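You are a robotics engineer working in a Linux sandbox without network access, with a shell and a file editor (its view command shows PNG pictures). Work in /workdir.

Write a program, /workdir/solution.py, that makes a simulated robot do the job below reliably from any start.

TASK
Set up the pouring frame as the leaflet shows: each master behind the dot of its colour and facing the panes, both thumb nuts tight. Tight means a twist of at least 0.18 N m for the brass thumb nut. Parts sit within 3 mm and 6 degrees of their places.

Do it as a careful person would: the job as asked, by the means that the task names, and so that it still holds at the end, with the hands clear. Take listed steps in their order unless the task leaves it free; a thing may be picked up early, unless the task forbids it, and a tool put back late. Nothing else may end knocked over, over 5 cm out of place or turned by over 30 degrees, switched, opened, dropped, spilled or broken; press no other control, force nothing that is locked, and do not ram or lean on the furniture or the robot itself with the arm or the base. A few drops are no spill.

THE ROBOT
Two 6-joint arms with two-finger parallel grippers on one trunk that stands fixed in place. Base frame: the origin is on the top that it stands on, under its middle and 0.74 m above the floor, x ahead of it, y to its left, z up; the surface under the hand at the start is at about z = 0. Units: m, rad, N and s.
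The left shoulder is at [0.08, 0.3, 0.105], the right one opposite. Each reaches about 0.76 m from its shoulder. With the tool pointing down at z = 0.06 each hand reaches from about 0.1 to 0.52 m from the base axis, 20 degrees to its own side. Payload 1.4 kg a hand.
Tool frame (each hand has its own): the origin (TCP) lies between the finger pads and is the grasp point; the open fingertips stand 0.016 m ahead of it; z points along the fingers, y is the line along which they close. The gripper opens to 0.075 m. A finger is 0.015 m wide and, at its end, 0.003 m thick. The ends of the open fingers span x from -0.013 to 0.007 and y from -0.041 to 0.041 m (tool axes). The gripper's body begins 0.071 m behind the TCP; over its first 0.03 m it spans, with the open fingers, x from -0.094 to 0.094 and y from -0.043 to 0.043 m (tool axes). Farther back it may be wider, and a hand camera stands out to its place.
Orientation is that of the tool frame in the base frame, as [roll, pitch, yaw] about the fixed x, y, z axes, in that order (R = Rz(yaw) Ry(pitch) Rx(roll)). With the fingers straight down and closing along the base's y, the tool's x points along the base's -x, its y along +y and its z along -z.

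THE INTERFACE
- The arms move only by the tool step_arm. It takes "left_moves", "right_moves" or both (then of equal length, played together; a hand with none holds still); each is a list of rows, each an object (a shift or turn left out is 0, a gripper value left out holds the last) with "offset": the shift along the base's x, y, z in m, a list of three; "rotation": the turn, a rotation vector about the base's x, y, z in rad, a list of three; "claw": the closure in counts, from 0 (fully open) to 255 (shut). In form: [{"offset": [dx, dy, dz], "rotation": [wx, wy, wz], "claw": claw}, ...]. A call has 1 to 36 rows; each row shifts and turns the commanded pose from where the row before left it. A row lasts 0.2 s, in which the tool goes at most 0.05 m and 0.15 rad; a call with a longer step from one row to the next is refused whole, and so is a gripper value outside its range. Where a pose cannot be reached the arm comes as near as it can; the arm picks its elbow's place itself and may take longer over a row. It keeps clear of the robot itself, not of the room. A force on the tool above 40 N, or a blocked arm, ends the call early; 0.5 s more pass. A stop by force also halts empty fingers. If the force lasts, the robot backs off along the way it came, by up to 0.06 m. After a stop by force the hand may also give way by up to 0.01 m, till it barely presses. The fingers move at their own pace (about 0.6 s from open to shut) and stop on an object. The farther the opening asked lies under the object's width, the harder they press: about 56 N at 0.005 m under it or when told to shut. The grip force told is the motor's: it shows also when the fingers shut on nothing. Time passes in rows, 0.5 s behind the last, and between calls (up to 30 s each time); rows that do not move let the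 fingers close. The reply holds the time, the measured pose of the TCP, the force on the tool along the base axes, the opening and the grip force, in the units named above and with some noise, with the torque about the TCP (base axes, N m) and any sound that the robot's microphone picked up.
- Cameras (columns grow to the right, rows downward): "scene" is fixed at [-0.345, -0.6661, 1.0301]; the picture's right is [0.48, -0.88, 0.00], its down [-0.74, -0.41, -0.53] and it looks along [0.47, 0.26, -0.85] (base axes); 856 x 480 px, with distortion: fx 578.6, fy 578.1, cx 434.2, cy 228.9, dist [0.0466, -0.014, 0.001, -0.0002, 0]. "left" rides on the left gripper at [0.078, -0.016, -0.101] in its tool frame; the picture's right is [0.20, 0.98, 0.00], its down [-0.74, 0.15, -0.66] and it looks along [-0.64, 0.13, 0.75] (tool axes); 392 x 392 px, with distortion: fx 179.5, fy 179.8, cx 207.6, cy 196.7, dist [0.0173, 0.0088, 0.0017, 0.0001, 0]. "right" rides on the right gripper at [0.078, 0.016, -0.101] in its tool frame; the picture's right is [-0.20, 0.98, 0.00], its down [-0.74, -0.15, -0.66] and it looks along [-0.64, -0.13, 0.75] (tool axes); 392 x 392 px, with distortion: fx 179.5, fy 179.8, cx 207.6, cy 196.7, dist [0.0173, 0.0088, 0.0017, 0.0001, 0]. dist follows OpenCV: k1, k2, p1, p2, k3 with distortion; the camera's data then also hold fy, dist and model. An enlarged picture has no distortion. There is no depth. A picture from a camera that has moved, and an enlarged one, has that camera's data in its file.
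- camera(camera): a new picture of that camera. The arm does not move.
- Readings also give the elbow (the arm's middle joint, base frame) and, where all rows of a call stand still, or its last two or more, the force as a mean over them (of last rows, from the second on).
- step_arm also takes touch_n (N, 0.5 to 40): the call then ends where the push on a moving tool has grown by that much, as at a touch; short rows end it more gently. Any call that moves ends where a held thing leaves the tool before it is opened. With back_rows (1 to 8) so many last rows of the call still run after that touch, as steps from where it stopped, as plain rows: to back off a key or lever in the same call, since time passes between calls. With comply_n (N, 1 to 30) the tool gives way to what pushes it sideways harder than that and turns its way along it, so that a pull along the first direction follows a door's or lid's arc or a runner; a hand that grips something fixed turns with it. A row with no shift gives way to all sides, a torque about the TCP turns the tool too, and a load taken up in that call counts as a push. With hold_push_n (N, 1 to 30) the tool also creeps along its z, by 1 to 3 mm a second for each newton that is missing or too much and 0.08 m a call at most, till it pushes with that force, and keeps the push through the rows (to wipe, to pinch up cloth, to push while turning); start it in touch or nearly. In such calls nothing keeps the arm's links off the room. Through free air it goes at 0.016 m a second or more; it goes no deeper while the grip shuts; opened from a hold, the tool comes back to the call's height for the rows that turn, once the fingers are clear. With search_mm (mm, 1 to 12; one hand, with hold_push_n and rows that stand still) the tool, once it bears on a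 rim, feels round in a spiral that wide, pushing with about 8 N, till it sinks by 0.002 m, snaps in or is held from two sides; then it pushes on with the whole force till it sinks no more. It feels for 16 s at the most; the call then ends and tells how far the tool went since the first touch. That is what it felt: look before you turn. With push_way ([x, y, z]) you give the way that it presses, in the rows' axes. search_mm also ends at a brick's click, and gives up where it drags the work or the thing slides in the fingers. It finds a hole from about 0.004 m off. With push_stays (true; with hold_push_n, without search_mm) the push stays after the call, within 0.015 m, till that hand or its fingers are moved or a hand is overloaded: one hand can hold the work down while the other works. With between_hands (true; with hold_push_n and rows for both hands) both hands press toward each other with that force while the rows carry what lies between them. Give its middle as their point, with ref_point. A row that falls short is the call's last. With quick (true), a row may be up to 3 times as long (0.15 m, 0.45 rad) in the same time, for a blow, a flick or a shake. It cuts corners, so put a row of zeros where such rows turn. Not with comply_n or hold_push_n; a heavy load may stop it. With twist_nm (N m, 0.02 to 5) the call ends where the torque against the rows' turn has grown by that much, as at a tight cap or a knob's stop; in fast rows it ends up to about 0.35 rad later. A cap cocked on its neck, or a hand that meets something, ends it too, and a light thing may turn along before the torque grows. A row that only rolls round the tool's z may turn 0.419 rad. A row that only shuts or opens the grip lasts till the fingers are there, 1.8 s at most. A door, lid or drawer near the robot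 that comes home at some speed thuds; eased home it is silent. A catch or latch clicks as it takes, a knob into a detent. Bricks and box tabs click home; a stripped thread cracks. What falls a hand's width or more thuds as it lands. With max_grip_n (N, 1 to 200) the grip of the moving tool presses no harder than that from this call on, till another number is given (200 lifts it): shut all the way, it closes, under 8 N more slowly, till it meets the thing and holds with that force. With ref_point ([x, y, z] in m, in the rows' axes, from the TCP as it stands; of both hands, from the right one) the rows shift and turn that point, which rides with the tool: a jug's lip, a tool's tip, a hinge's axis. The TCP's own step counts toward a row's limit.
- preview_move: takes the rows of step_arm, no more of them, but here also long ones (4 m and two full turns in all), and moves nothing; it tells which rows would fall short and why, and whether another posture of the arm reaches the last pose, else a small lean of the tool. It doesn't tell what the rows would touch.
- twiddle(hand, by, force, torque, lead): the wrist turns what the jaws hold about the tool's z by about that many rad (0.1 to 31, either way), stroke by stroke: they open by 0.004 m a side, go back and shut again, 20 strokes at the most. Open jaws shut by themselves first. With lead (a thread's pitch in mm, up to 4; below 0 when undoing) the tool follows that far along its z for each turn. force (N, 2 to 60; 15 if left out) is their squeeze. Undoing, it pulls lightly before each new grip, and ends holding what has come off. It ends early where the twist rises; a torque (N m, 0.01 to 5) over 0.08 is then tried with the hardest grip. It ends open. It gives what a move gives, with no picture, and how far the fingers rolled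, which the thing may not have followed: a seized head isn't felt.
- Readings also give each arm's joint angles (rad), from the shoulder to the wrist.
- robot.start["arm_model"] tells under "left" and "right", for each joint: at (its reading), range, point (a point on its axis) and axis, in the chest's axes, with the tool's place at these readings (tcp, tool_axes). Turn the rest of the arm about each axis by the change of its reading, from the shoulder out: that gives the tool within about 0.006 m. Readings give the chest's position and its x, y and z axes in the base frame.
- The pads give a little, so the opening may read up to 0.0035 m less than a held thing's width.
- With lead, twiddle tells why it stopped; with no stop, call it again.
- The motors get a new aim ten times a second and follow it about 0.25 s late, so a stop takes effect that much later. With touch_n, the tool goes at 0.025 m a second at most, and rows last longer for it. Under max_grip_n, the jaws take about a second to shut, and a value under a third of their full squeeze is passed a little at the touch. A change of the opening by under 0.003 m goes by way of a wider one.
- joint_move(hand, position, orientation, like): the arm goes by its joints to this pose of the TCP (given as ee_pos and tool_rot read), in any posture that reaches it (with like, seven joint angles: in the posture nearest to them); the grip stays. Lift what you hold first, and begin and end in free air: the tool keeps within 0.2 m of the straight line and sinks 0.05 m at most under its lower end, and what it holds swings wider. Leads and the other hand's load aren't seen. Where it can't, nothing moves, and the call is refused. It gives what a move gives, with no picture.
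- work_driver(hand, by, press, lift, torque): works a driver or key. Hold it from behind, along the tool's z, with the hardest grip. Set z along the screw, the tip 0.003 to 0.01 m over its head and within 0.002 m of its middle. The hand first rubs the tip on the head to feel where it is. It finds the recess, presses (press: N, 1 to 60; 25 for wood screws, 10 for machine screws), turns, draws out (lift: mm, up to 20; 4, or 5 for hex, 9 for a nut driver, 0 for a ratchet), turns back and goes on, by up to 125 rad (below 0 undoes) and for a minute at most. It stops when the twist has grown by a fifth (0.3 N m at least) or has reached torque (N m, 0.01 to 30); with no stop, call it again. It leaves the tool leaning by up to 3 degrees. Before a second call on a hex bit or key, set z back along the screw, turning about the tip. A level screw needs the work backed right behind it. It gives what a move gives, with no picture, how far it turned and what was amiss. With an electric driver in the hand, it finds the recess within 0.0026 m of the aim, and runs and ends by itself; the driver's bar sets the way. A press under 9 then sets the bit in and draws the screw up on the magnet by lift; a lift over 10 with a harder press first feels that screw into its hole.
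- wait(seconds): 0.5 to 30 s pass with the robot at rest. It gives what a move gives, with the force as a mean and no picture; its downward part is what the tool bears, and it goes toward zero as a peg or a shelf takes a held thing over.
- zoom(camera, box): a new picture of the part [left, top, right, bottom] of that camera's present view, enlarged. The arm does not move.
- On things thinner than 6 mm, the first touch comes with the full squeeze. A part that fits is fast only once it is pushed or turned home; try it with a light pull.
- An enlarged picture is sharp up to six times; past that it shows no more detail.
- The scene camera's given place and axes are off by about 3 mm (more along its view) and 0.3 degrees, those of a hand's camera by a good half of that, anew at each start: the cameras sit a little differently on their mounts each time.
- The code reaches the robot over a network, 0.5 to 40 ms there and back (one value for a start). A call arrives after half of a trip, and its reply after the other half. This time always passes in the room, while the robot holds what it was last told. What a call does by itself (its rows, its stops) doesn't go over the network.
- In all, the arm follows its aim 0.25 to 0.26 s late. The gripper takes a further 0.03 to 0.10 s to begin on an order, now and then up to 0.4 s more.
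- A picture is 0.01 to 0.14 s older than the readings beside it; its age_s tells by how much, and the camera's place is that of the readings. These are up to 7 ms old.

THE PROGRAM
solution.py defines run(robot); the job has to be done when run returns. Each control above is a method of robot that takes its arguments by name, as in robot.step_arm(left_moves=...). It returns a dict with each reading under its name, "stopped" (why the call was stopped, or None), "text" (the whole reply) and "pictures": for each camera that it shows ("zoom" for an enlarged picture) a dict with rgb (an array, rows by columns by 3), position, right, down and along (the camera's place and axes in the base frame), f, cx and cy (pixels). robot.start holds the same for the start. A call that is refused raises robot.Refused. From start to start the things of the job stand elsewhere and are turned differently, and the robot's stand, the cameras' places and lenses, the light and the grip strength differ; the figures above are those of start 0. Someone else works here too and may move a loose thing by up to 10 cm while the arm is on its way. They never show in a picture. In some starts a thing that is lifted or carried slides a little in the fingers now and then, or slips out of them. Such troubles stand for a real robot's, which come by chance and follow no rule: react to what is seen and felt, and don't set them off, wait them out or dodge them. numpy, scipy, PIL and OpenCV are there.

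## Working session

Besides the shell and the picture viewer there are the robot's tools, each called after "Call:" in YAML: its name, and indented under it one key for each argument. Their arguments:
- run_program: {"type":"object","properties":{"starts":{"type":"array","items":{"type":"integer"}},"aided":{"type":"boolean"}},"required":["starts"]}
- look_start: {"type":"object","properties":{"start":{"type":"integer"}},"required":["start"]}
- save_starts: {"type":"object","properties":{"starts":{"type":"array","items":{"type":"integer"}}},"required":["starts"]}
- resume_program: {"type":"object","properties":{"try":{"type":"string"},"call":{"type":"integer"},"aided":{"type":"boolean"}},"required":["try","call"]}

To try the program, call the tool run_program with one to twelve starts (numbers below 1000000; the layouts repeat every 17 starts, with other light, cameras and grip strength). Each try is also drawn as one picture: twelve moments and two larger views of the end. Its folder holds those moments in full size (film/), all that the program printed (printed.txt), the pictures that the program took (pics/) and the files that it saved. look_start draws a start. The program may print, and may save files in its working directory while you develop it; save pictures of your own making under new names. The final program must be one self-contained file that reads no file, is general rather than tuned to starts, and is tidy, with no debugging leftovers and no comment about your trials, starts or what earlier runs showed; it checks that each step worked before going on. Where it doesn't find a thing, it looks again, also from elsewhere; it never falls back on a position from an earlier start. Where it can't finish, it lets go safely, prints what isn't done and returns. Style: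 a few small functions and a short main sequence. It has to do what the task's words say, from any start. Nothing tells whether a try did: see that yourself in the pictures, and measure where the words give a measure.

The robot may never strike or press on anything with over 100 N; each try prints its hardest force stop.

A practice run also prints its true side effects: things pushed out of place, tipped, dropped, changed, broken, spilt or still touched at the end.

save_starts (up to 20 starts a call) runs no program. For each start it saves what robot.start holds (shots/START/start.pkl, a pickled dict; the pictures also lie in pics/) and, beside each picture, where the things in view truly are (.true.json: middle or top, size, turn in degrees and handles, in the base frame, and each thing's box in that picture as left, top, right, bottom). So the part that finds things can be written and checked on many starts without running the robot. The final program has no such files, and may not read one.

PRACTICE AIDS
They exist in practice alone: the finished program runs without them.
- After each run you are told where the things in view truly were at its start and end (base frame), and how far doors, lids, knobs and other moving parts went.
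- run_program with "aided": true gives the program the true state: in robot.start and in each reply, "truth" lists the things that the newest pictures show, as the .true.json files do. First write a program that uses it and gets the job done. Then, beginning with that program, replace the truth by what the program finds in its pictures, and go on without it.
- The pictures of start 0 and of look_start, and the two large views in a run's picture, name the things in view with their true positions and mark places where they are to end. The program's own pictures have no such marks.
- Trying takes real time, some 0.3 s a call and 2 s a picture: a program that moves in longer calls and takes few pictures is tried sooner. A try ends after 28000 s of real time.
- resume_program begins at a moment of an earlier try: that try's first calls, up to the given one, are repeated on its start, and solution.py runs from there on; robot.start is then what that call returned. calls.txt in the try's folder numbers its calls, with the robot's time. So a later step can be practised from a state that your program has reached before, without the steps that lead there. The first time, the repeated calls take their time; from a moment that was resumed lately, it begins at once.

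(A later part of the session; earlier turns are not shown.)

```bash
cd /workdir; cat dev/g_plan.py
```

```text
# ---------------------------------------------------------------- keeping clear, choosing grips and routes

def padded(points, pad):
    return np.c_[points, np.broadcast_to(pad, len(points))]


def hand_points():
    """Points on one finger and on the rest of the hand, each with the room it needs."""
    finger = np.vstack([FINGER.blocks[0].skin(4 * MM), FINGER.blocks[1].skin(11 * MM)])
    body = [box((-94, 6), (-43, 43), (-62, -90)), np.r_[box([6], (-25, 25), (-78, -90)), box([94], (-28, 28), (-94, -120))]]
    return (padded(finger, np.clip(-0.06 * finger[:, 2], 0, None)),
            np.vstack([padded(Block(b).skin(16 * MM), 7 * MM) for b in body]
                      + [padded(box([-44], [0], (-110, -140)), 42 * MM)]))


FINGER_POINTS, BODY_POINTS = hand_points()
BODY_CORNERS = BODY_POINTS[ConvexHull(BODY_POINTS[:, :3]).vertices, :3]
TABLE = box((-900, 900), (-1500, 1500), (-900, 0))
POLE = [box((-300, x), (-y, y), zs) for x, y, zs in ((57, 26, (0, 45)), (26, 57, (0, 45)), (44, 44, (0, 60)), (34, 40, (60, 105)),
                                                     (26, 85, (105, 200)), (-20, 200, (200, 600)))]
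ARM_BASE = [box((-55, 55), (-55, 55), (0, 140)), box((-45, 45), (-110, 110), (0, 60))]
LINK, HAND = box((-75, 75), (-75, 75), (-20, 320)), box((-100, 100), (-50, 50), (-220, 16))
PARKED = {"left": np.array([1.9, -0.3, 1.8, 1.2, 0, 0]), "right": np.array([-1.9, -0.3, 1.8, 1.2, 0, 0])}
MARGIN, BRUSHING = 0.3 * MM, -4 * MM
CARRYING = np.array([(-0.1, 1.45, 1.2), (-0.4, 1.6, 1.3), (0.0, 1.2, 1.2), (-0.6, 1.6, 1.35)])
Way = collections.namedtuple("Way", "blocked cost roomy corners path gaps")


def box_gaps(points, pads, boxes):
    """For sets of points (N, P, 3): the least distance from each set to each box (pose, corners), up to 4 cm."""
    gaps = np.full((len(points), len(boxes)), 0.04)
    low, high = (points - pads[:, None]).min(1), (points + pads[:, None]).max(1)
    points = np.moveaxis(points, 2, 0).astype(np.float32)
    for k, (T, corners) in enumerate(boxes):
        extent = act(T, corners)
        near = ((low < extent.max(0) + 0.04) & (high > extent.min(0) - 0.04)).all(1)
        if near.any():
            B = inv(T @ shift(*(corners.min(0) + corners.max(0)) / 2)).astype(np.float32)
            out = np.abs(np.tensordot(B[:3, :3], points[:, near], 1) + B[:3, 3, None, None])
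            out -= np.ptp(corners, axis=0)[:, None, None] / 2
            gaps[near, k] = np.minimum((out.max(0) - pads).min(1), 0.04)
    return gaps


def arm_boxes(arm):
    """An arm's links and hand as boxes: it stays where it is while it holds something, and else it is parked."""
    q = arm.q if arm.load else PARKED[arm.name]
    links = [pose(turn(UP * q[0]) @ turn([0, pitch, 0]), place) for pitch, place in zip((q[1], q[1] + q[2] - CRANK), forward(q)[1])]
    return [(arm.model.stand @ T, LINK) for T in links] + [(arm.model.tool(q), HAND)]


class Room:
    """The things found so far, and what else the arms must keep clear of."""

    def __init__(self, robot):
        self.scene, self.arms = Camera(robot, "scene"), [Arm(robot, name) for name in BASES]
        self.frame = Thing("frame", FRAME)
        self.things = [self.frame] + [Thing(name, shape) for name, shape in BOARDS.items()]
        self.things += [Part(name) for name in KINDS for _ in range(COUNTS.get(name, 1))]
        for name, slots, z in (("divider", DIVIDER_SLOTS, 4), ("pane", PANE_SLOTS, 5)):
            for part, x in zip(self.named(name), slots):
                part.lodge(shift(x * MM, 0, z * MM), self.named(name + " board")[0])
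        for name, y in zip(MASTERS, MASTER_HOLES):
            self.named(name)[0].lodge(shift(24.2 * MM, y * MM, 5 * MM), self.named("master board")[0])
        self.back, self.dots, self.green, self.attempt, self.moves = 0.44, [], 0.0, 0, 0

    @property
    def margin(self):
        """The room that a hand needs; later attempts at a step make do with less."""
        return MARGIN - np.clip(self.attempt - 1, 0, 4) * 0.8 * MM

    def named(self, name):
        return [t for t in self.things if t.name == name]

    def others(self, *left_out):
        return [t for t in self.things if t.known and t not in left_out]

    def is_free(self, place, *left_out):
        return not any(t.holder is place.holder and norm((t.anchor - place.seat)[:3, 3]) < 6 * MM for t in self.others(*left_out))

    def slabs_under(self, point, margin):
        """Those of the frame, the boards and the loose plate that lie at that place."""
        return [t for t in self.others() if t.name in SLAB_TINTS and t.holder is None
                and (np.abs(act(inv(t.pose), point))[:2] < t.shape.points.max(0)[:2] + margin).all()]

    def floors(self, point):
        """The heights on which something may lie at that place."""
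        return [0.0] + [t.shape.solids[0].points[:, 2].max() for t in self.slabs_under(point, 8 * MM)]

    def riders(self, thing):
        """The dividers or panes that stand in a board; they count to its outline."""
        return [t for t in self.things if t.holder is thing and thing.name == t.name + " board"]

    def screens(self, thing, T=None):
        """The shapes and poses of the known things that may hide this one, were it at T."""
        return [(t.shape, T @ t.seat if t.holder is thing and T is not None else t.pose)
                for t in self.others(thing, *self.riders(thing)) if t.sure or t.holder is thing]

    def other_arm(self, arm):
        return self.arms[1 - self.arms.index(arm)]

    def nearest_arm(self, point):
        return min(self.arms, key=lambda arm: norm(point - BASES[arm.name]))

    def gaps(self, arm, q, width, load=None, left_out=None):
        """For joint angles (N, 6): the arm's distances to all things, and how far it reaches behind the work."""
        jaws = [(FINGER_POINTS + (0, width / 2, 0, 0)) * (1, s, 1, 1) for s in (1, -1)]
        cloud = np.vstack(jaws + [BODY_POINTS] + ([] if load is None else [padded(act(load.seat, load.shape.skin), 0)]))
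        joints = act(arm.model.stand, forward(q)[1])
        points = np.concatenate([act(arm.model.tool(q), cloud[:, :3]), np.swapaxes(joints[1:], 0, 1)], 1)
        pads = np.r_[cloud[:, 3], 0.055, 0.05, 0.045]
        boxes = [(a.model.stand, corners) for a in self.arms for corners in ARM_BASE] + arm_boxes(self.other_arm(arm))
        boxes += [(np.eye(4), corners) for corners in POLE + [TABLE]]
        boxes += [(t.pose, corners) for t in self.others(arm.load, left_out) for corners in t.shape.boxes]
        upper, hand = (joints[1] - joints[0])[:, None], points[:, :-3:7] - joints[0][:, None]
        along = np.clip((hand * upper).sum(2, keepdims=True) / UPPER_ARM ** 2, 0, 1)
        own = (norm(hand - along * upper, axis=2) - pads[:-3:7]).min(1) - 0.045
        behind = (points[..., 0] + pads - 0.25 * points[..., 2]).max(1) - self.back
        # The robot guards its own body by its readings, not by where the hand truly is.
        read = box_gaps(act(forward(q)[0], BODY_POINTS[:, :3]), BODY_POINTS[:, 3] + 3 * MM, [(np.eye(4), c) for c in ARM_BASE])
        return np.c_[np.minimum(own, read.min(1)), box_gaps(points, pads, boxes)], behind

    def costs(self, arm, poses, rise, width, part, margin):
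        """How awkward it is to stand at each tool pose and to rise from there; infinite where the margin is lacking."""
        T = poses.reshape(-1, 4, 4)
        cost, low = np.full(len(T), np.inf), act(T, BODY_CORNERS)[..., 2].min(1)
        tips = act(T, box((-5.5, 6.2), (-width / 2 / MM, width / 2 / MM), [15.5]))[..., 2].min(1)
        ok = np.flatnonzero((low > 0) & (tips > margin) & (T[:, 2, 2] < 0))
        q = arm.model.joints(T[ok])
        spare = np.minimum(leeway(q), leeway(arm.model.joints(shift(z=rise) @ T[ok]))) - 0.05
        within = np.flatnonzero(spare > max(20 * min(margin, 0), -0.04))
        for k in (within[first:first + 300] for first in range(0, len(within), 300)):
            gaps, behind = self.gaps(arm, q[k], width, left_out=part)
            cost[ok[k]] = (np.where(gaps > margin, 8 * np.exp(-gaps / (2.5 * MM)), np.inf).sum(1)
                           + 8 * np.exp(-gaps[:, :8 + len(POLE)].min(1) / (6 * MM))
                           + 3 * np.exp(-spare[k] / 0.07) + np.logaddexp(0, behind / (8 * MM))
                           + np.logaddexp(0, (0.05 - low[ok[k]]) / (10 * MM)))
        for mishap in arm.mishaps:
            cost[ok] += 12 * np.exp(-norm((q - mishap) * (3, 3, 3, 2, 2, 0.7), axis=1) ** 2)
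        return cost.reshape(poses.shape[:-2])

    def clear_above(self, arm, T, least, width):
        """Joint angles straight above T, at least that high, where the hand and its load are well clear."""
        heights = least + np.arange(12) * 0.01
        q = arm.model.joints(shift(z=heights) @ T)
        gaps = self.gaps(arm, q, width, arm.load)[0].min(1)
        merit = np.minimum(gaps, 0.025) - 0.05 * heights
        return q[np.where(np.minimum.accumulate(leeway(q)) > 0.05, merit, -1 - heights).argmax()]

    def way(self, arm, corners):
        """A way through these joint angles; it is blocked where it goes into something deeper than its ends do."""
        path = np.vstack([corners[0]] + [np.linspace(a, b, int(norm((b - a) * (2, 2, 2, 1, 1, 1)) / 0.07) + 2)[1:]
                                         for a, b in zip(corners, corners[1:])])
        gaps, behind = self.gaps(arm, path, arm.width, arm.load)
        gaps, ends = gaps.min(1), gaps[[0, -1]].min()
        risk = 10 * np.exp(-gaps / (5 * MM)) + 0.3 * np.logaddexp(0, behind / (8 * MM)) + 0.02
        return Way(gaps.min() < min(0, ends - 1 * MM), risk.sum(), gaps.min() > min(0.02, ends - 2 * MM), corners, path, gaps)

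    def route(self, arm, goal):
        """A clear way to the goal, lifted towards a carrying posture as needed, and the pace for each of its points."""
        ends, rng = np.array([arm.q, goal]), np.random.default_rng(0)
        best = self.way(arm, ends[[0, 0, 1, 1]])
        for share, posture in itertools.product((0.3, 0.6, 1), CARRYING) if best.gaps.min() < 0.03 else ():
            lifted = ends + share * (np.c_[ends[:, 0], [posture] * 2, (0, 0), ends[:, 5]] - ends)
            best = min(best, self.way(arm, [arm.q, *lifted, goal]), key=lambda way: (way.blocked, way.cost))
        for _ in itertools.takewhile(lambda _: best.blocked or not best.roomy, range(60)):
            varied = np.clip(best.corners[1:3] + rng.normal(0, 0.2, (2, 6)) * (rng.random((2, 6)) < 0.4), LOWEST + 0.1, HIGHEST - 0.1)
            best = min(best, self.way(arm, [arm.q, *varied, goal]), key=lambda way: (way.blocked, way.cost))
        if best.blocked:
            raise Trouble("no clear way for the %s arm" % arm.name)
        return best.path[1:], np.clip(best.gaps[1:], 0.008, 0.04)
```

```bash
cd /workdir; cat dev/h_hands.py
```

```text
# ---------------------------------------------------------------- picking and placing

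RAISED = np.array([0, -0.1, 1.45, 1.2, 0, 0])
JAW_ROOM, LET_GO = 14 * MM, 8 * MM
HOPS = [(0, 0), (0, 0), (0, 2), (0, -2), (1.3, 0), (-1.3, 0), (0, 4), (0, -4), (0, 6), (0, -6)]


def wake(arm):
    """Lifts the hand away from the table and parks it; on the way, measures how its camera sits."""
    arm.glide(shift(z=0.03) @ arm.pose)
    views = []
    for goal in (RAISED, PARKED[arm.name]):
        arm.follow(np.linspace(arm.q, goal, 30)[1:])
        views.append(arm.view(act(arm.pose, OPEN_FINGERS.points), 8 * MM))
    find_mount(arm, views)


def move(room, arm, goal):
    """Goes through free air to the joint angles."""
    for _ in range(3):
        if arm.follow(*room.route(arm, goal)):
            return
        if arm.reply["stopped"] and not arm.fell_short:
            break
        if norm(offset(arm.read, forward(goal)[0])[3:]) < 0.02:
            return
    raise Trouble("the %s arm was stopped on its way" % arm.name)


def park(room, arms):
    for arm in arms:
        if np.abs(arm.q - PARKED[arm.name]).max() > 0.15:
            move(room, arm, PARKED[arm.name])


def travel(room, arm, goal):
    park(room, [room.other_arm(arm)])
    move(room, arm, goal)


def turn_costs(room, arm, part, T, turns, tools, rise, width, margin):
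    """What each turn of each tool pose on a part at T costs; one that is askew costs more."""
    return room.costs(arm, T @ turns[:, None] @ tools, rise, width, part, margin) + 100 * (1 - turns[:, 2, 2:3])


def grip_costs(room, part, T, turns, ways, rise, spare, costs):
    """Adds to the costs, for each arm and each grip of a part at T, what its best turn costs."""
    tools, widths, own = (np.array(column) for column in zip(*ways))
    costs = costs + np.tile(own / 2, (len(room.arms), 1))
    for (k, arm), width in itertools.product(enumerate(room.arms), set(widths)):
        alike = (widths == width) & np.isfinite(costs[k])
        if alike.any():
            costs[k, alike] += turn_costs(room, arm, part, T, turns, tools[alike], rise, width + spare, room.margin).min(0)
    return costs


def take_costs(room, part, T, turns, ways, costs=0.0):
    return grip_costs(room, part, T, turns, ways, 0.025, JAW_ROOM, costs)


def give_costs(room, part, place, ways, costs=0.0):
    return grip_costs(room, part, place.pose, part.turns_for(place), ways, place.sink + 0.008, LET_GO, costs)


def best_turn(room, arm, part, T, turns, tool, rise, width):
    costs = turn_costs(room, arm, part, T, turns, tool, rise, width, BRUSHING)
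    if np.isinf(costs.min()):
        raise Trouble("there is no room for the hand at the %s" % part.name)
    return turns[costs.argmin()]


def pick(room, arm, part, grip):
    held, width, _ = grip
    opening = width + JAW_ROOM
    tool = best_turn(room, arm, part, part.pose, part.approaches, held, 0.025, opening) @ held
    over = act(part.pose, part.shape.points)[:, 2].max() - act(part.pose @ tool, (0, 0, 16 * MM))[2] + 8 * MM
    arm.set_jaws(opening)
    travel(room, arm, room.clear_above(arm, part.pose @ tool, over + 0.025, opening))
    for again in (False, True):
        locate(room, arm, part, again)
        arm.settle(shift(z=over) @ part.pose @ tool)
    part.haunts, part.rescued = [Place(part.holder, part.anchor, 11 * MM if part.holder else 0.0)], part.fallen
    arrived = arm.settle(shift(z=5 * MM * part.fallen) @ part.pose @ tool)
    if part.fallen:
        arm.glide(shift(z=-2.5 * MM) @ part.pose @ tool, pace=0.002, trust=0.0)
    slide = in_plane(arm.pose @ PINCH, arm.pose @ inv(tool), part.pose)
    if not (arrived and arm.shut_on(width)):
        let_go(arm, opening)
        part.lose()
        raise Trouble("the fingers missed the %s" % part.name)
    arm.load, part.slack = part, part.kind.slack + spread(2, 0.5) * part.fallen
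    part.put(slide @ inv(held), arm)
    arm.glide(shift(z=16 * MM) @ arm.pose, pace=0.006)
    arm.follow(room.clear_above(arm, arm.pose, 0.01, arm.width), pace=0.02)
    locate_load(room, arm)
    sag = act(arm.pose @ slide @ inv(held) - part.pose, part.shape.middle)[2]
    if part.shape is PLATE and sag > 4.5 * MM and not part.rescued and lower(arm, part.haunts[0].pose):
        release(arm, part.haunts[0])
        raise Trouble("the plate had slid to the fingertips")


def lower(arm, goal, enough=5 * MM, beyond=7 * MM):
    """Pushes the load gently down, aiming so far beyond its goal, and wriggles and rocks it where it catches;
    False if it does not get near enough."""
    held = inv(arm.load.seat)
    wriggle, left = 0, (arm.pose - goal @ held)[2, 3]
    while wriggle < 4:
        before, lead = left, shift(z=max(left - (9 + wriggle) * MM, -beyond)) @ goal
        circle = [nudge(lead, wriggle * np.array([np.cos(a) * DEG * 0.8, 0, 0, np.cos(a) * 1.5 * MM, np.sin(a) * 1.5 * MM, 0]))
                  for a in np.arange(9 if wriggle else 0) * np.pi / 4]
        arm.follow(arm.model.joints(np.array(circle + [lead]) @ held), pace=0.003, trust=0.0)
        left = (arm.pose - goal @ held)[2, 3]
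        if norm((arm.load.pose - goal)[:2, 3]) > 4.2 * MM:
            break
        if left < enough and before - left < 2 * MM:
            return True
        wriggle = 0 if before - left > 5 * MM or left < 1.5 * MM else wriggle + 1
    return False


def check_former(room, arm, place):
    """Checks that the former under a master's place still stands in its hole."""
    for former in room.named("former"):
        if former.holder is room.frame is place.holder and norm((former.anchor - place.seat)[:2, 3]) < 6 * MM:
            if not is_seen(room, arm, former, 0.0):
                former.lose()
                raise Trouble("a former may be out of its hole")


def put_in(room, arm, place):
    """Takes the load to the place and seats it; where it catches on the rim, looks closer and tries a little to the side."""
    part = arm.load
    turned = best_turn(room, arm, part, place.pose, part.turns_for(place), inv(part.seat), place.sink + 0.008, arm.width + LET_GO)
    travel(room, arm, room.clear_above(arm, place.pose @ turned @ inv(part.seat), place.sink + 0.02, arm.width))
    part.haunts = [part.haunts[0], place]
    depth = (min(0.5 * place.sink, 6 * MM) + 8 * MM * tilt_of(turned), 4 * MM) if place.holder else ()
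    across = (turned @ inv(part.seat))[:3, 1] * (MM, MM, 0)
    for hop, (x, y) in enumerate(HOPS):
        aim = shift(*(x * across + y * np.cross(UP, across))) @ turned
        if hop and part.name in MASTERS:
            check_former(room, arm, place)
        if place.holder and not part.kind.round and (hop or part.rescued or part.shape is PANE):
            watch_load(room, arm, place.holder)
        for height in (9 * MM, 3 * MM + 0.03 * place.sink):
            if place.holder:
                sight(room, arm, place.holder)
            locate_load(room, arm)
            arm.settle(shift(z=place.sink + height) @ place.pose @ aim @ inv(part.seat), 0.7 * MM)
        if lower(arm, place.pose @ aim, *depth):
            return release(arm, place, yaw_of(turned))
        arm.glide(shift(z=1.15 * place.sink + 14 * MM) @ place.pose @ aim @ inv(part.seat), pace=0.006, trust=0.0)
    raise Trouble("the %s does not go in" % part.name)


def release(arm, place, yaw=0.0):
    part, released = arm.load, arm.load.pose
    part.put(place.seat @ flat(0, 0, yaw), place.holder)
    part.haunts, part.met = [place], SURE
    part.seen_at(released if place.holder else part.pose)
    let_go(arm, arm.width + 2 * MM + LET_GO)


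def let_go(arm, opening):
    arm.load = None
    arm.set_jaws(opening)
    arm.glide(shift(z=30 * MM) @ arm.pose, pace=0.008, trust=0.0)


# ---------------------------------------------------------------- turning the nuts

TWIST, PROOF_TWIST = 0.22, 0.28


def widest_stroke(room, nut):
    """The arm and the tool poses on the nut that make the best clockwise stroke."""
    strokes, turns = [], nut.kind.turns[::-1]
    for arm, (tool, width, cost) in itertools.product(room.arms, nut.kind.grips):
        costs = room.costs(arm, nut.pose @ turns @ tool, 0.02, width + JAW_ROOM, nut, room.margin)
        for first, count in itertools.product(range(len(turns)), range(4, 14)):
            steps = np.arange(first, first + count) % len(turns)
            strokes.append((count / (1 + 0.3 * costs[steps].max() + 3 * cost), arm, turns[steps] @ tool))
    merit, arm, tools = max(strokes, key=lambda stroke: stroke[0])
    if merit == 0:
        raise Trouble("there is no room to turn the nut")
    return arm, tools


def stroke(arm, nut, tools, pace, twist):
    """Grips, turns under a light push, opens and swings back; gives how far it turned if the twist ended it, else None."""
    arm.settle(nut.pose @ tools[0], 1.5 * MM)
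    if not arm.shut_on(nut.kind.grips[0][1]):
        let_go(arm, nut.kind.grips[0][1] + JAW_ROOM)
        raise Trouble("the fingers missed the nut")
    arm.follow(arm.model.joints(shift(z=-4 * MM) @ nut.pose @ tools[1:]), pace, trust=0.0, twist_nm=twist)
    resisted = "torque" in (arm.reply["stopped"] or "")
    angles = norm(offset(nut.pose @ tools, arm.pose)[:, :3], axis=1)
    arm.set_jaws(nut.kind.grips[0][1] + JAW_ROOM)
    arm.follow(arm.model.joints(nut.pose @ tools[angles.argmin()::-1]), trust=0.0)
    return angles[0] if resisted else None


def tighten(room, nut):
    """Turns the nut down till a slow stroke meets the proof twist almost at once, and the nut is seen on the plate."""
    nut.put(shift(0, nut.anchor[1, 3], (PLATE_TOP + 1.5) * MM), room.frame)
    arm, tools = widest_stroke(room, nut)
    arm.set_jaws(nut.kind.grips[0][1] + JAW_ROOM)
    travel(room, arm, room.clear_above(arm, nut.pose @ tools[0], 0.035, arm.width))
    sight(room, arm, room.frame)
    arm.settle(shift(z=20 * MM) @ nut.pose @ tools[0])
    ended = None
    for _ in range(400 // len(tools)):
        proving = ended is not None
        sight(room, arm, room.frame)
        ended = stroke(arm, nut, tools, *((0.012, PROOF_TWIST) if proving else (0.04, TWIST)))
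        if proving and ended is not None and ended < 30 * DEG:
            nut.tight = height_error(room, arm, nut) < 1.3 * MM
            break
    let_go(arm, arm.width)
    if not nut.tight:
        raise Trouble("the nut does not come tight on the plate")
```

```bash
cd /workdir; cat dev/k_main.py
```

```text
# ---------------------------------------------------------------- the job

ATTEMPTS, SEARCHES, MOVES = 8, 2, 40


def leaflet(room):
    """The parts in the leaflet's order, each with its seats on the frame."""
    yield "former", [shift(0, y * MM, 9 * MM) for y in CELLS]
    for colour, y in zip(room.dots, CELLS):
        yield colour, [shift(0, y * MM, 22 * MM)]
    yield "divider", [flat(0, y * MM, np.pi / 2, 6 * MM) for y in WALLS]
    yield "pane", [shift(x * MM, 0, DECK * MM) for x in GROOVES]
    yield "plate", [shift(z=PILLAR_TOP * MM)]
    yield "nut", [shift(0, y * MM, THREAD_TOP * MM) for y in STUDS]


def open_steps(room):
    """The parts that the frame still lacks, each with its free places."""
    steps = [(name, [Place(room.frame, seat, KINDS[name].sink) for seat in seats]) for name, seats in leaflet(room)]
    return [(name, list(filter(room.is_free, places))) for name, places in steps if any(map(room.is_free, places))]


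def free_homes(room, part):
    """The empty places on the part's board; a master's hole takes it turned any way."""
    homes = [t.home for t in room.things if isinstance(t, Part) and t.home and part.home and t.home.holder is part.home.holder]
    return [Place(home.holder, home.seat @ flat(0, 0, yaw * DEG), home.sink) for home in homes if room.is_free(home, part)
            for yaw in (range(0, 180, 20) if part.name in MASTERS else [0])]


def bare_spots(room, part):
    """Spots in the middle of the table that are seen to have room for the part."""
    arm = room.nearest_arm(part.pose[:3, 3])
    look_at(room, arm, MIDDLE)
    view, reach = arm.view(), int((norm(part.shape.points - part.shape.middle, axis=1).max() + 0.02) / CELL)
    table = from_above(view, arm.eye, table_tints(view, arm.eye), [TABLE_TINT], 0)
    bare = cv2.erode(cv2.medianBlur(table.astype(np.float32), 3), np.ones((2 * reach + 1,) * 2)) > 0.4
    return sorted(GROUND[::8, ::8][bare[::8, ::8]], key=lambda spot: norm(spot - MIDDLE))[:120 + 60 * room.attempt]


def stop_overs(room, part):
    """Places to set a part down between two grips, in groups: on its board, and on the table in each way it can lie."""
    yield free_homes(room, part)
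    tilts = [tilt for tilt in part.kind.rests if -100 < tilt - tilt_of(part.pose) / DEG < 45 and tilt < 180]
    spots = bare_spots(room, part) if tilts else []
    headings = 2.4 * np.arange(60) + room.moves if part.fallen else [yaw_of(room.frame.pose)] * len(spots)
    for tilt in tilts:
        yield [Place(None, flat(*spot[:2], heading) @ part.shape.resting(0, 0, 0, tilt), 0.0)
               for heading, spot in zip(headings, itertools.cycle(spots))]


def detour(room, part, takes, places):
    """The best stop-over, with the costs of the grips to it; where none leads on to a place, the most upright one.

    A stop-over on its side may lead on by way of an upright one, and one on the board by turning the part there."""
    kind, leading, others, upright = part.kind, [], [], []
    for stops in filter(None, stop_overs(room, part)):
        tilt = tilt_of(stops[0].pose)
        ways, goals = (kind.rescues, places + upright[:36]) if tilt > DEG else (kind.grips, places)
        onward = np.min([give_costs(room, part, goal, ways) + 10 * (goal not in places) for goal in goals], 0)
        for k, stop in enumerate(itertools.takewhile(lambda _: len(leading) < 10, stops)):
            further = take_costs(room, part, stop.pose, kind.turns, ways, onward).min()
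            further = min(further, 60) if stop.holder and part.fallen else further
            costs = give_costs(room, part, stop, part.grips, takes) if np.isfinite(further) or k < 16 else np.inf
            upright += [stop] * bool(np.isfinite(further) and tilt < DEG and not kind.round and (stop.holder or k % 6 == 0))
            if np.isfinite(costs).any():
                others.append((costs + 100 * tilt, stop))
                leading += [(costs + further, stop)] * int(np.isfinite(further))
        if leading:
            break
    if not (leading or others and part.fallen):
        raise Trouble("no hand can bring the %s to its place" % part.name)
    return min(leading or others, key=lambda option: option[0].min())


def next_move(room, parts, places):
    """Matches parts to places, a fallen part first, and gives the best move: (part, place, arm, grip)."""
    parts = [part for part in parts if part.fallen][:1] or parts
    ways = parts[0].grips
    takes = np.array([take_costs(room, part, part.ground @ part.anchor, part.approaches, ways) for part in parts])
    usable = np.where(np.isfinite(takes).any(0), 0, np.inf)
    gives = np.array([give_costs(room, parts[0], place, ways, usable) for place in places])
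    least = np.minimum((takes[:, None] + gives[None]).min((2, 3)), 99)
    i, j = min(zip(*linear_sum_assignment(least)), key=lambda pair: least[pair])
    costs, place = takes[i] + gives[j], places[j]
    if np.isinf(costs.min()):
        i = takes.min((1, 2)).argmin()
        costs, place = detour(room, parts[i], takes[i], places)
    a, g = np.unravel_index(costs.argmin(), costs.shape)
    return parts[i], place, room.arms[a], ways[g]


def confirm(room, arm, part):
    """Checks that a part stands where it was put."""
    if not (is_seen(room, arm, part, 5 * MM) or is_seen_from_above(room, arm, part)):
        part.lose()
        raise Trouble("the %s is not where it was put" % part.name)


def fit_next(room):
    """Moves the next part to a free place, or to a stop-over; one that does not stand true in the frame is set anew."""
    for name, places in open_steps(room)[:1]:
        parts = [part for part in room.named(name) if part.known and part.holder is not room.frame]
        if not parts:
            raise Missing("a %s is not found" % name)
        for _ in range(4):
            part, place, arm, grip = next_move(room, parts, places)
            pick(room, arm, part, grip)
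            put_in(room, arm, place)
            confirm(room, arm, part)
            if part.holder is not room.frame or name in ("plate", "nut") or part.stands_true():
                break
            part.anchor, parts, places = part.seat, [part], [place]


def empty_hands(room):
    """Lifts the hands clear, and takes what they still hold back to where it came from."""
    for arm in room.arms:
        arm.follow(room.clear_above(arm, arm.pose, 0.0, arm.width), pace=0.008, trust=0.0)
        if arm.load:
            put_in(room, arm, arm.load.haunts[0])


def persist(room, step, *args):
    """Does a step; after a trouble, empties the hands, looks again for what is in doubt, and tries in another posture."""
    searches = 0
    for room.attempt in range(ATTEMPTS):
        try:
            if room.attempt:
                empty_hands(room)
            if room.attempt and room.dots:
                look_again(room)
            step(room, *args)
            break
        except Trouble as trouble:
            searches += isinstance(trouble, Missing)
            if room.attempt == ATTEMPTS - 1 or searches == SEARCHES:
                raise
            print("Trying again, as %s." % trouble)
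            for arm in room.arms:
                arm.mishaps.append(arm.q)
    for arm in room.arms:
        arm.mishaps.clear()


def assemble(room):
    for room.moves in itertools.takewhile(lambda _: open_steps(room), itertools.count()):
        if room.moves == MOVES:
            raise Trouble("the parts do not come to stand in their places")
        persist(room, fit_next)


def set_down(room):
    """Lowers what a hand still holds until it rests, lets it go, and parks the arms."""
    for arm in room.arms:
        if arm.load:
            lower(arm, shift(z=-act(arm.load.pose, arm.load.shape.points)[:, 2].min()) @ arm.load.pose)
            let_go(arm, arm.width + JAW_ROOM)
    park(room, room.arms)


def stand_clear(room):
    for step in (empty_hands, set_down):
        try:
            step(room)
        except Trouble as trouble:
            print("The hands could not be cleared as planned, as %s." % trouble)


def run(robot):
    room = Room(robot)
    try:
        for arm in room.arms:
            wake(arm)
        persist(room, get_bearings)
        persist(room, survey)
        assemble(room)
        for nut in room.named("nut"):
            persist(room, tighten, nut)
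        print("The pouring frame is set up.")
    except Trouble as trouble:
        lacking = ["%d x %s" % (len(places), name) for name, places in open_steps(room)] + ["master colours"] * (not room.dots)
        print("Stopped, as %s. Not done: %s." % (trouble, ", ".join(lacking + ["tightening the nuts"])))
    stand_clear(room)
```

```bash
cd /workdir; cat dev/i_find.py
```

```text
# ---------------------------------------------------------------- finding things

CELL = 3 * MM
GROUND = np.mgrid[-0.03:0.64:CELL, -0.88:0.58:CELL, 0:1].transpose(1, 2, 3, 0)[:, :, 0]
MIDDLE = np.array([0.24, 0.0, 0.0])
SURVEY = [np.array([x, y, 0]) for y in (-0.02, -0.3, -0.58, 0.24, 0.48) for x in (0.42, 0.17)]
TABLE_TINT, WOOD, BLUE, GREY = (0, 0, -0.2), (0.32, -0.16, 0.15), (-0.46, 0.62, -0.7), (0.14, 0.15, -0.25)
SLAB_TINTS = {"frame": GREY, "plate": BLUE, "master board": WOOD, "divider board": WOOD, "pane board": WOOD}
DOT_TINTS = {"silver": (0.16, 0.11, 0.5), "gold": (0.33, -0.6, 0.15), "copper": (0.63, -0.32, 0), "teal": (-0.65, 0.07, 0)}
MASTER_TINTS = {"silver": (0.17, 0.03, 0), "gold": (0.36, -0.93, 0), "copper": (0.74, -0.57, 0), "teal": (-0.6, 0.03, 0)}


def tints(rgb):
    """Red and blue against green, and lightness, as logarithms."""
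    red, green, blue = np.moveaxis(np.log(rgb.astype(np.float32) + 8), -1, 0)
    return np.stack([red - green, blue - green, (red + green + blue) / 3], -1)


def table_tints(view, eye):
    """The picture's tints, with the green table's as zero."""
    tint = tints(view.rgb)
    uv = view.pixels(act(inv(eye), GROUND))
    seen = view.read(tint, uv)[view.inside(uv)]
    green = seen[(seen[:, 0] < -0.03) & (seen[:, 0] + seen[:, 1] < -0.17) & (seen[:, 2] > 4.2)]
    return tint - (np.median(green, 0) if len(green) > 500 else np.float32([-0.13, -0.13, 5]))


def from_above(view, eye, tint, colours, z):
    """A map of where the colours show at that height."""
    uv = view.pixels(act(inv(eye), GROUND + UP * z))
    alike = np.max([np.exp(-0.5 * (((tint - colour) / (0.12, 0.12, 0.6)) ** 2).sum(-1)) for colour in colours], 0)
    return view.read(np.minimum(2 * alike, 1).astype(np.float32), uv) * view.inside(uv)


def slab_guesses(view, eye, tint, thing):
    """Places where a rectangle of the thing's size and colour shows; for the frame, with its row of dots."""
    half = thing.shape.solids[0].points.max(0)
    slab = from_above(view, eye, tint, [SLAB_TINTS[thing.name]], half[2])
    dots = from_above(view, eye, tint, [DOT_TINTS[name] for name in ("gold", "copper", "teal")], half[2])
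    table = from_above(view, eye, tint, [TABLE_TINT], 0)
    patch, yaws, scores = np.mgrid[-48:49, -48:49].transpose(1, 2, 0) * CELL, np.arange(-90, 90, 4) * DEG, []
    for yaw in yaws:
        local = np.abs(patch @ turn(UP * yaw)[:2, :2])
        beyond = (local - half[:2]).max(-1)
        inner, rim = beyond < 0, (beyond > 3 * MM) & (beyond < 15 * MM)
        scores.append(cv2.filter2D(slab, -1, inner / inner.sum() - rim / rim.sum(), borderType=cv2.BORDER_CONSTANT))
        scores[-1] *= cv2.filter2D(table, -1, rim / rim.sum()) > 0.55
        if thing.name == "frame":
            spots = np.hypot(local[..., 0] + DOTS * MM, np.abs(local[..., 1] - 50 * MM) - 25 * MM) < 5 * MM
            scores[-1] *= np.minimum(cv2.filter2D(dots, -1, 8 * spots / spots.sum()), 1.5)
    best = np.max(scores, 0)
    peaks = np.argwhere((best == cv2.dilate(best, np.ones((21, 21)))) & (best > 0.25))
    return [flat(*GROUND[i, j, :2], yaws[np.argmax([s[i, j] for s in scores])])
            for i, j in sorted(peaks, key=lambda ij: -best[tuple(ij)])[:3]]


def shows_colour_of(name, tint):
    """Which pixels have about the colour of that part."""
    red, blue, light = np.moveaxis(tint, -1, 0)
    if name in ("silver", "divider"):
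        return (red > 0.07) & (blue > -0.05) & (blue < 0.35) & (light > -0.8)
    if name == "teal":
        return (red < -0.3) & (blue < 0.3)
    if name == "copper":
        return (red > 0.5) & (blue < -0.3)
    return (blue < -0.4) & (red > 0.05) & (red < -0.9 * blue)


def colour_patches(room, view, eye, tint, part):
    """A map of where the part's colour shows, other than on known parts; for a lost part, where it stands out."""
    patches = shows_colour_of(part.name, tint)
    if part.near is not None:
        patches &= norm((tints(view.rgb) - tints(cv2.medianBlur(view.rgb, 41))) * (1, 1, 0.6), axis=2) > 0.13
    patches = cv2.dilate(patches.astype(np.uint8), np.ones((3, 3)))
    for thing in room.others():
        points = act(inv(eye) @ thing.pose, thing.shape.points)
        if thing.sure and thing.name not in (*SLAB_TINTS, "pane") and points[:, 2].min() > 0.05:
            hull = cv2.convexHull(view.pixels(points).round().astype(np.int32))
            cv2.polylines(cv2.fillConvexPoly(patches, hull, 0), [hull], True, 0, 4)
    return patches


def part_guesses(room, view, eye, tint, part):
    """Places where a small patch of the part's colour shows on the table or the plate; for a lost part, on any slab."""
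    _, _, stats, centres = cv2.connectedComponentsWithStats(colour_patches(room, view, eye, tint, part))
    green, guesses = from_above(view, eye, tint, [TABLE_TINT], 0) > 0.9, []
    for ray, area in zip(view.rays(centres[1:]) @ eye[:3, :3].T, stats[1:, 4]):
        depth = (8 * MM - eye[2, 3]) / min(ray[2], -0.01)
        spot = eye[:3, 3] + ray * depth
        if not 8 * MM < np.sqrt(area) * depth / view.f < 55 * MM:
            continue
        if part.near is None and any(t.name != "plate" for t in room.slabs_under(spot, 5 * MM)):
            continue
        around = green[norm(GROUND - spot, axis=2) < 40 * MM].sum() * CELL ** 2
        if room.slabs_under(spot, 30 * MM) or around > (0.0029 if part.near is None else 0.0015):
            guesses += [flat(*(spot + ray * floor / ray[2])[:2], 0, floor) for floor in room.floors(spot)]
    if part.near is None:
        return guesses
    guesses.sort(key=lambda guess: norm(guess[:3, 3] - part.near))
    return [g for g in guesses if not room.slabs_under(g[:3, 3], 0)][:8] + [g for g in guesses if room.slabs_under(g[:3, 3], 0)][:6]


def is_on_table(room, T, margin=0.0):
    """Whether that place lies within a margin round the outline of the large green patches seen so far."""
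    green = cv2.morphologyEx((room.green > 0).astype(np.uint8), cv2.MORPH_OPEN, np.ones((7, 7)))
    patches = cv2.findContours(green, cv2.RETR_EXTERNAL, cv2.CHAIN_APPROX_SIMPLE)[0]
    large = [patch for patch in patches if cv2.contourArea(patch) * CELL ** 2 > 0.025]
    i, j = (T[:2, 3] - GROUND[0, 0, :2]) / CELL
    return bool(large) and cv2.pointPolygonTest(cv2.convexHull(np.vstack(large)), (j, i), True) > -margin / CELL


def credit(view, eye, thing, T):
    """How far to believe a match: less where much of the thing is out of sight, or where a part lacks its colour."""
    C, bare = inv(eye) @ T, copy.copy(view)
    uv, bare.screens = view.samples(thing.shape, C)[1], []
    seen = view.inside(view.pixels(act(C, thing.shape.skin))).mean() * len(uv) / (len(bare.samples(thing.shape, C)[1]) + 1)
    if thing.name in SLAB_TINTS or not len(uv):
        return min(1, 1.5 * seen)
    coloured = cv2.dilate(shows_colour_of(thing.name, table_tints(view, eye)).astype(np.float32), np.ones((7, 7)))
    return min(1, 1.5 * seen, 2 * view.read(coloured, uv[None]).mean())


def leaning(T):
    """Two groups of poses for a plate that has come to lean, lengthwise or sideways, where it would lie flat at T."""
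    return [[shift(z=-act(U, PLATE.points)[:, 2].min()) @ U for yaw in (0, -3, 3)
             for U in swung(T @ flat(0, 0, yaw * DEG), T[:3, 3], axis, np.outer((1, -1), tilts).ravel())]
            for axis, tilts in ((T[:3, 0], (30, 22, 15, 9, 4)), (T[:3, 1], (45, 30, 15)))]


def stances(thing, guess):
    """The ways in which a thing may lie at a guessed place, in groups of like poses; a lost part may lean on something."""
    spot, lost = guess[:3, 3], thing.near is not None
    if thing.name in SLAB_TINTS:
        halves = [swung(guess, spot, UP, half + np.array([0, -2.5, 2.5, -5, 5])) for half in (0, 180)]
        return ([half for half in halves if not (lost and thing.known) or half[0][:3, 0] @ thing.pose[:3, 0] >= 0]
                + leaning(guess) * (lost and thing.shape is PLATE))
    tilts = {*thing.kind.rests, 50} if thing.kind.round else thing.kind.rests
    groups = [[(tilt, 0)] for tilt in sorted(tilts) if lost or tilt <= 90]
    if lost:
        groups += [[(tilt, 0) for tilt in (28, 68, 145)]] if thing.kind.round else [
            [(tilt, roll) for tilt in (45, 68, 90, 115)] for roll in (0, 45, 90, 135)]
    return [[T for tilt, roll in group
             for T in swung(thing.shape.resting(*spot, tilt, roll), spot, UP, range(0, 360, 12) if tilt % 180 or not thing.kind.round else [0])]
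            for group in groups]


def recognise(room, camera, guess, things):
    """Enlarges a guessed place, tries each thing there, the plainest ways first, and takes note of the best match."""
    ways = sorted([(thing, starts) for thing in things for starts in stances(thing, guess)], key=lambda way: len(way[1]))
    view, tries = camera.view(np.vstack([act(T, thing.shape.points) for thing, starts in ways for T in starts]), 15 * MM), []
    for thing, starts in ways if view else ():
        upright, shape = tilt_of(starts[0]) < 20 * DEG, thing.shape.joined(room.riders(thing))
        if len(starts) <= 5 or max((met for met, _, _ in tries), default=0) < (SURE if thing.near is None else 0.9):
            doubt = lying_doubt(shape, starts[0], 4, 8) + seen_from(camera.pose, starts[0], camera.doubt) / 2
            reach = 15 * MM if thing.name in SLAB_TINTS and upright else np.clip(shape.length / 2.6, 9 * MM, 31 * MM)
            T, _, met = match(camera, shape, starts, doubt if upright else loose_doubt(shape, 7, 6), reach,
                              room.screens(thing, starts[0]), [view])
            tries.append((met * credit(view, camera.eye, thing, T), thing.name, level(T, guess[2, 3]) if upright else T))
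    if tries:
        take_note(room, *max(tries, key=lambda attempt: attempt[0]))


def take_note(room, met, name, T):
    """Keeps a match where it betters what is known; two boards can't be in one place."""
    rivals = [t for t in room.named(name) if t.holder is None]
    close = [t for t in room.others() if norm((t.pose - T)[:2, 3]) < (55 if name in BOARDS else 25 if t.name == name else 15) * MM]
    thing = min([t for t in rivals if t in close] or rivals, key=lambda t: t.met)
    clashes = [t for t in close if t is not thing and t.holder is None and (t.name in BOARDS) == (name in BOARDS) and t.name != "plate"]
    if met > max(thing.met, LIKELY, *(t.met for t in clashes)):
        for other in clashes:
            other.lose()
        thing.put(T)
        thing.met = met


def scan(room, camera, wanted):
    """Searches one wide picture for the wanted things that are not yet sure."""
    view, eye = camera.view(), camera.eye
    tint = table_tints(view, eye)
    room.green += (from_above(view, eye, tint, [TABLE_TINT], 0) > 0.9) - from_above(view, eye, tint, [WOOD], 0).round()
    for thing in [t for t in wanted if t.name in SLAB_TINTS and not t.sure]:
        for guess in slab_guesses(view, eye, tint, thing):
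            taken = any(t.met > 0.9 and t.name != "plate" for t in room.slabs_under(guess[:3, 3], 5 * MM))
            if not taken and (thing is room.frame or is_on_table(room, guess)):
                recognise(room, camera, guess, [thing])
    parts = list({t.name: t for t in wanted if t.name not in SLAB_TINTS and not t.sure}.values())
    for guess in part_guesses(room, view, eye, tint, parts[0]) if parts else ():
        if not all(t.sure for t in wanted) and is_on_table(room, guess, 0.02 * (parts[0].near is not None)):
            recognise(room, camera, guess, parts)


def lookouts(room, arm, points, ways=(-UP,)):
    """Joint angles, well clear of everything, at which the hand camera sees the points past the fingers; the best first."""
    points = np.atleast_2d(points)
    bearing = np.arctan2(*(points.mean(0) - BASES[arm.name])[1::-1])
    q = np.random.default_rng(0).uniform([bearing - 1, -0.9, 0.6, 0.4, -1, -1.8], [bearing + 1, 1.0, 2.2, 1.35, 1, 1.8], (20000, 6))
    T = arm.model.tool(q)
    eye = T @ arm.mount
    seen, ray = act(inv(eye), points), points.mean(0) - eye[:, :3, 3]
    far, hidden = norm(ray, axis=1), (np.abs(seen[..., :2] / seen[..., 2:] - (0, -0.6)) > (0.95, 0.42)).any(2).mean(1)
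    cost = 4 * (1 - seen.mean(1) @ unit((0, -0.4, 1)) / far) + 3 * (1 - np.inner(ray, ways).max(1) / far)
    cost += 20 * (far - 0.36) ** 2 + hidden
    order = [k for k in cost.argsort() if T[k, 2, 3] > 0.17 and leeway(q[k]) > 0.15][:500]
    gaps, behind = room.gaps(arm, q[order], FULLY_OPEN)
    return q[order][(gaps.min(1) > 0.03) & (behind < -0.02)]


def look_at(room, arm, point, ways=(-UP,)):
    for q in lookouts(room, arm, point, ways)[:1]:
        travel(room, arm, q)


def laid_flat(part, T, floor):
    """The pose nearest to T in which the part lies at rest on that floor."""
    tilt = min(part.kind.rests, key=lambda rest: abs(rest - tilt_of(T) / DEG))
    return flat(*act(T, part.shape.middle)[:2], np.arctan2(T[1, 2], T[0, 2])) @ part.shape.resting(0, 0, floor, tilt)


def examine(room, part):
    """Looks from four sides whether a fallen part leans on something or lies flat; forgets it where neither is borne out."""
    shape, middle = part.shape, act(part.pose, part.shape.middle)
    arm, floors, doubt = room.nearest_arm(middle), room.floors(middle) * (shape is not PLATE), loose_doubt(shape, 9, 7)
    poses = [part.pose] + [laid_flat(part, part.pose, floor) for floor in floors]
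    mets = np.zeros((4, len(poses)))
    for n, side in enumerate(((1, 0), (-1, 0), (0, 1), (0, -1))):
        look_at(room, arm, middle, [unit((*side, -1.7))])
        sight_nearby(room, arm, middle)
        view = arm.view(np.vstack([act(T, shape.points) for T in poses]), 16 * MM)
        for k, T in enumerate(poses if view else ()):
            swings = swung(T, act(T, shape.middle), UP if k else T[:3, 1], (0, -12, 12, -24, 24) if n < 2 else (0,))
            T, info, met = match(arm, shape, swings, lying_doubt(shape, T, 6, 7) if k else doubt, 12 * MM, room.screens(part), [view])
            mets[n, k] = met * credit(view, arm.eye, part, T)
            if mets[n, k] > SEEN:
                poses[k] = laid_flat(part, T, floors[k - 1]) if k else T
                doubt = doubt if k else inv(inv(doubt) + info) + loose_doubt(shape, 2, 1.2)
    merits = np.sort(mets, 0)[1:].mean(0) - 0.05 * (np.arange(len(poses)) == 0)
    T = poses[merits.argmax()]
    low = act(T, shape.points)[:, 2].min()
    drop = min((low - floor for floor in room.floors(middle)), key=abs)
    part.met = float(merits.max() > 0.6 and low > -6 * MM)
    part.put(shift(z=-drop if abs(drop) < 4 * MM else max(-low, 0)) @ T if part.met else None)


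def find(room, wanted):
    """Looks for things from one place after another, first near where they were lost, till all are sure."""
    near = wanted[0].near
    spots = SURVEY if near is None else sorted(SURVEY + [near] + [near + 0.1 * unit(MIDDLE - near)], key=lambda spot: norm(spot - near))
    for rank, spot in itertools.product((0, 25), spots):
        if all(t.met >= (LIKELY if rank else SURE) for t in wanted):
            break
        arm, seats = room.nearest_arm(spot), [t.seat for t in wanted]
        for q in lookouts(room, arm, spot)[rank + 4 * room.attempt:][:1]:
            travel(room, arm, q)
            scan(room, arm, wanted)
        if rank:
            scan(room, room.scene, wanted)
        for thing, seat in zip(wanted, seats):
            if thing.known and thing.fallen and thing.seat is not seat:
                examine(room, thing)


def is_seen_from_above(room, arm, part):
    """Looks from up to four sides whether a part is where it should be."""
    for q in lookouts(room, arm, part.pose[:3, 3])[:80:20]:
        travel(room, arm, q)
        if is_seen(room, arm, part, 5 * MM):
            return True
    return False


def watch_load(room, arm, thing):
    """Measures with the other hand how a part held over the thing has slid, which the holding hand sees poorly."""
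    sight(room, arm, thing)
    part, other, hand = arm.load, room.other_arm(arm), inv(thing.pose) @ arm.pose
    ways, anchor, best = [unit(side * arm.pose[:3, 1] - 0.5 * UP) for side in (1, -1)], part.anchor, 0.65
    for q in lookouts(room, other, act(part.pose, part.shape.middle) - 0.04 * UP, ways)[:12:3]:
        move(room, other, q)
        if is_sighted(room, other, thing):
            pinch, guess = thing.pose @ hand @ PINCH, thing.pose @ hand @ anchor
            doubt = seen_from(pinch, guess, spread((0.7, 4, 0.4), (4, 0.8, 4)) + part.slack * part.rescued)
            swings = [T for step in np.outer((0, -5 * MM, 5 * MM), np.cross(pinch[:3, 1], UP))
                      for T in swung(shift(*step) @ guess, pinch[:3, 3], pinch[:3, 1], range(-12, 13, 2))]
            T, _, met = match(other, part.shape, swings, doubt, 0, room.screens(part) + arm.screens(),
                              [other.view(act(guess, part.shape.points), 20 * MM)])
            if met > best:
                best = met
                part.put(in_plane(pinch, guess, T) @ anchor, arm)
        if best > 0.85:
            break
    park(room, [other])


def is_in_a_haunt(room, part):
    """Looks whether a lost part has stayed in, or slid into, a place on its board or on the frame."""
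    while part.haunts:
        place = part.haunts.pop()
        if place.holder:
            part.put(place.seat, place.holder)
            if is_seen_from_above(room, room.nearest_arm(part.pose[:3, 3]), part):
                return True
            part.put(None)
    return False


def check_frame(room):
    """Looks whether the masters, and the formers without one, still stand in the frame."""
    for part in room.things[::-1]:
        if part.holder is room.frame and part.name in ("former", *MASTERS):
            bare = room.is_free(Place(room.frame, shift(z=13 * MM) @ part.anchor, 0.0))
            if bare and not is_seen_from_above(room, room.nearest_arm(part.pose[:3, 3]), part):
                part.lose()


def find_lost(room):
    """Finds anew the frame and the boards that are in doubt, and the parts that are lost; gives what it looked for."""
    lost = [thing for thing in room.things if thing.holder is None and thing.met < LIKELY]
    for thing in lost:
        if not isinstance(thing, Part) or not is_in_a_haunt(room, thing) and thing.kind.rests:
            find(room, [thing])
    return lost


def look_again(room):
    """Finds what is lost; where a part may have fallen on the open frame, also what it has knocked out."""
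    lost = [thing for thing in find_lost(room) if thing.near is not None and (not thing.known or thing.fallen)]
    if room.named("plate")[0].holder is None and any(room.frame in room.slabs_under(thing.near, 0.06) for thing in lost):
        check_frame(room)
        find_lost(room)


def calibrate(room, arm):
    """Sights the frame in several postures, as unlike as can be."""
    frame, corners = room.frame, act(room.frame.anchor, FRAME.boxes[0])
    taken = [lookouts(room, arm, corners)[0]]
    while len(arm.model.sightings) < 6 and len(taken) < 12:
        travel(room, arm, taken[-1])
        if not arm.model.sightings:
            anchor, frame.met = frame.anchor, 0.0
            scan(room, arm, [frame])
            if frame.met:
                arm.model.learn(arm.q, anchor @ inv(frame.pose) @ arm.pose, spread(4, 25))
            frame.put(anchor)
        is_sighted(room, arm, frame)
        choices = lookouts(room, arm, corners)[:80]
        taken.append(choices[norm((choices[:, None] - taken) * (2, 2, 2, 2, 1.5, 0.7), axis=2).min(1).argmax()])
    frame.met = 1.0


def recentre(room):
    """Corrects the frame's place so that, measured from it, the arms stand where they are known to."""
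    left, right = (arm.model.stand[:3, 3] for arm in room.arms)
    change = shift(BASES["left"][0]) @ inv(flat(*(left + right)[:2] / 2, np.arctan2(*(left - right)[:2] * (-1, 1))))
    room.frame.put(change @ room.frame.anchor)
    for arm in room.arms:
        arm.model.sightings = [(q, change @ T, weight) for q, T, weight in arm.model.sightings]
        arm.model.refit()


def colours_on(room, thing, patches, colours):
    """Which of the four colours each of four patches on the thing has; turns the thing about where only that fits."""
    arm = room.nearest_arm(thing.pose[:3, 3])
    for q in lookouts(room, arm, act(thing.pose, thing.shape.boxes[0]))[:40:5]:
        travel(room, arm, q)
        view = is_sighted(room, arm, thing) and arm.view(act(thing.pose, thing.shape.points), 30 * MM)
        for half in (np.eye(4), flat(0, 0, np.pi)) if view else ():
            uv = view.pixels(act(inv(arm.eye) @ thing.pose @ half, patches))
            seen = np.median(view.read(table_tints(view, arm.eye), uv), 1)
            unlike = norm((seen[:, None] - list(colours.values())) * (1, 0.6, 0.1), axis=2)
            order = linear_sum_assignment(unlike)[1]
            if unlike[range(4), order].max() < 0.3:
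                thing.put(thing.anchor @ half)
                return [list(colours)[k] for k in order]
    thing.mistrust()
    raise Trouble("the colours on the %s are not clear" % thing.name)


def get_bearings(room):
    """Finds the frame, and measures the arms and the fixed camera against it."""
    scan(room, room.scene, [room.frame])
    find(room, [room.frame])
    if not room.frame.known:
        raise Trouble("the frame is not found")
    for arm in room.arms[::-1]:
        calibrate(room, arm)
    recentre(room)
    T, _, met = match(room.scene, FRAME, [room.frame.anchor], spread((0.3, 0.3, 1), (10, 10, 0.5)), 25 * MM)
    if met > LIKELY:
        room.scene.wide.T = room.frame.anchor @ inv(level(T)) @ room.scene.pose


def survey(room):
    """Finds the other things, and the colours of the frame's dots and of the masters."""
    find(room, [t for t in room.things if t.holder is None])
    for board in BOARDS:
        if not room.named(board)[0].known:
            raise Trouble("the %s is not found" % board)
    room.back = max(act(t.pose, t.shape.points)[:, 0].max() for t in room.others() if t.name in SLAB_TINTS) + 0.02
    room.dots = colours_on(room, room.frame, np.array([ring(3, DECK, DOTS, y) for y in CELLS]), DOT_TINTS)
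    board, seats = room.named("master board")[0], [room.named(name)[0].seat for name in MASTERS]
    hoops = np.array([act(seat, slab(disc(10.4, 28.7), 0.7)) for seat in seats])
    for name, seat in zip(colours_on(room, board, hoops, MASTER_TINTS), seats):
        room.named(name)[0].lodge(seat, board)
```

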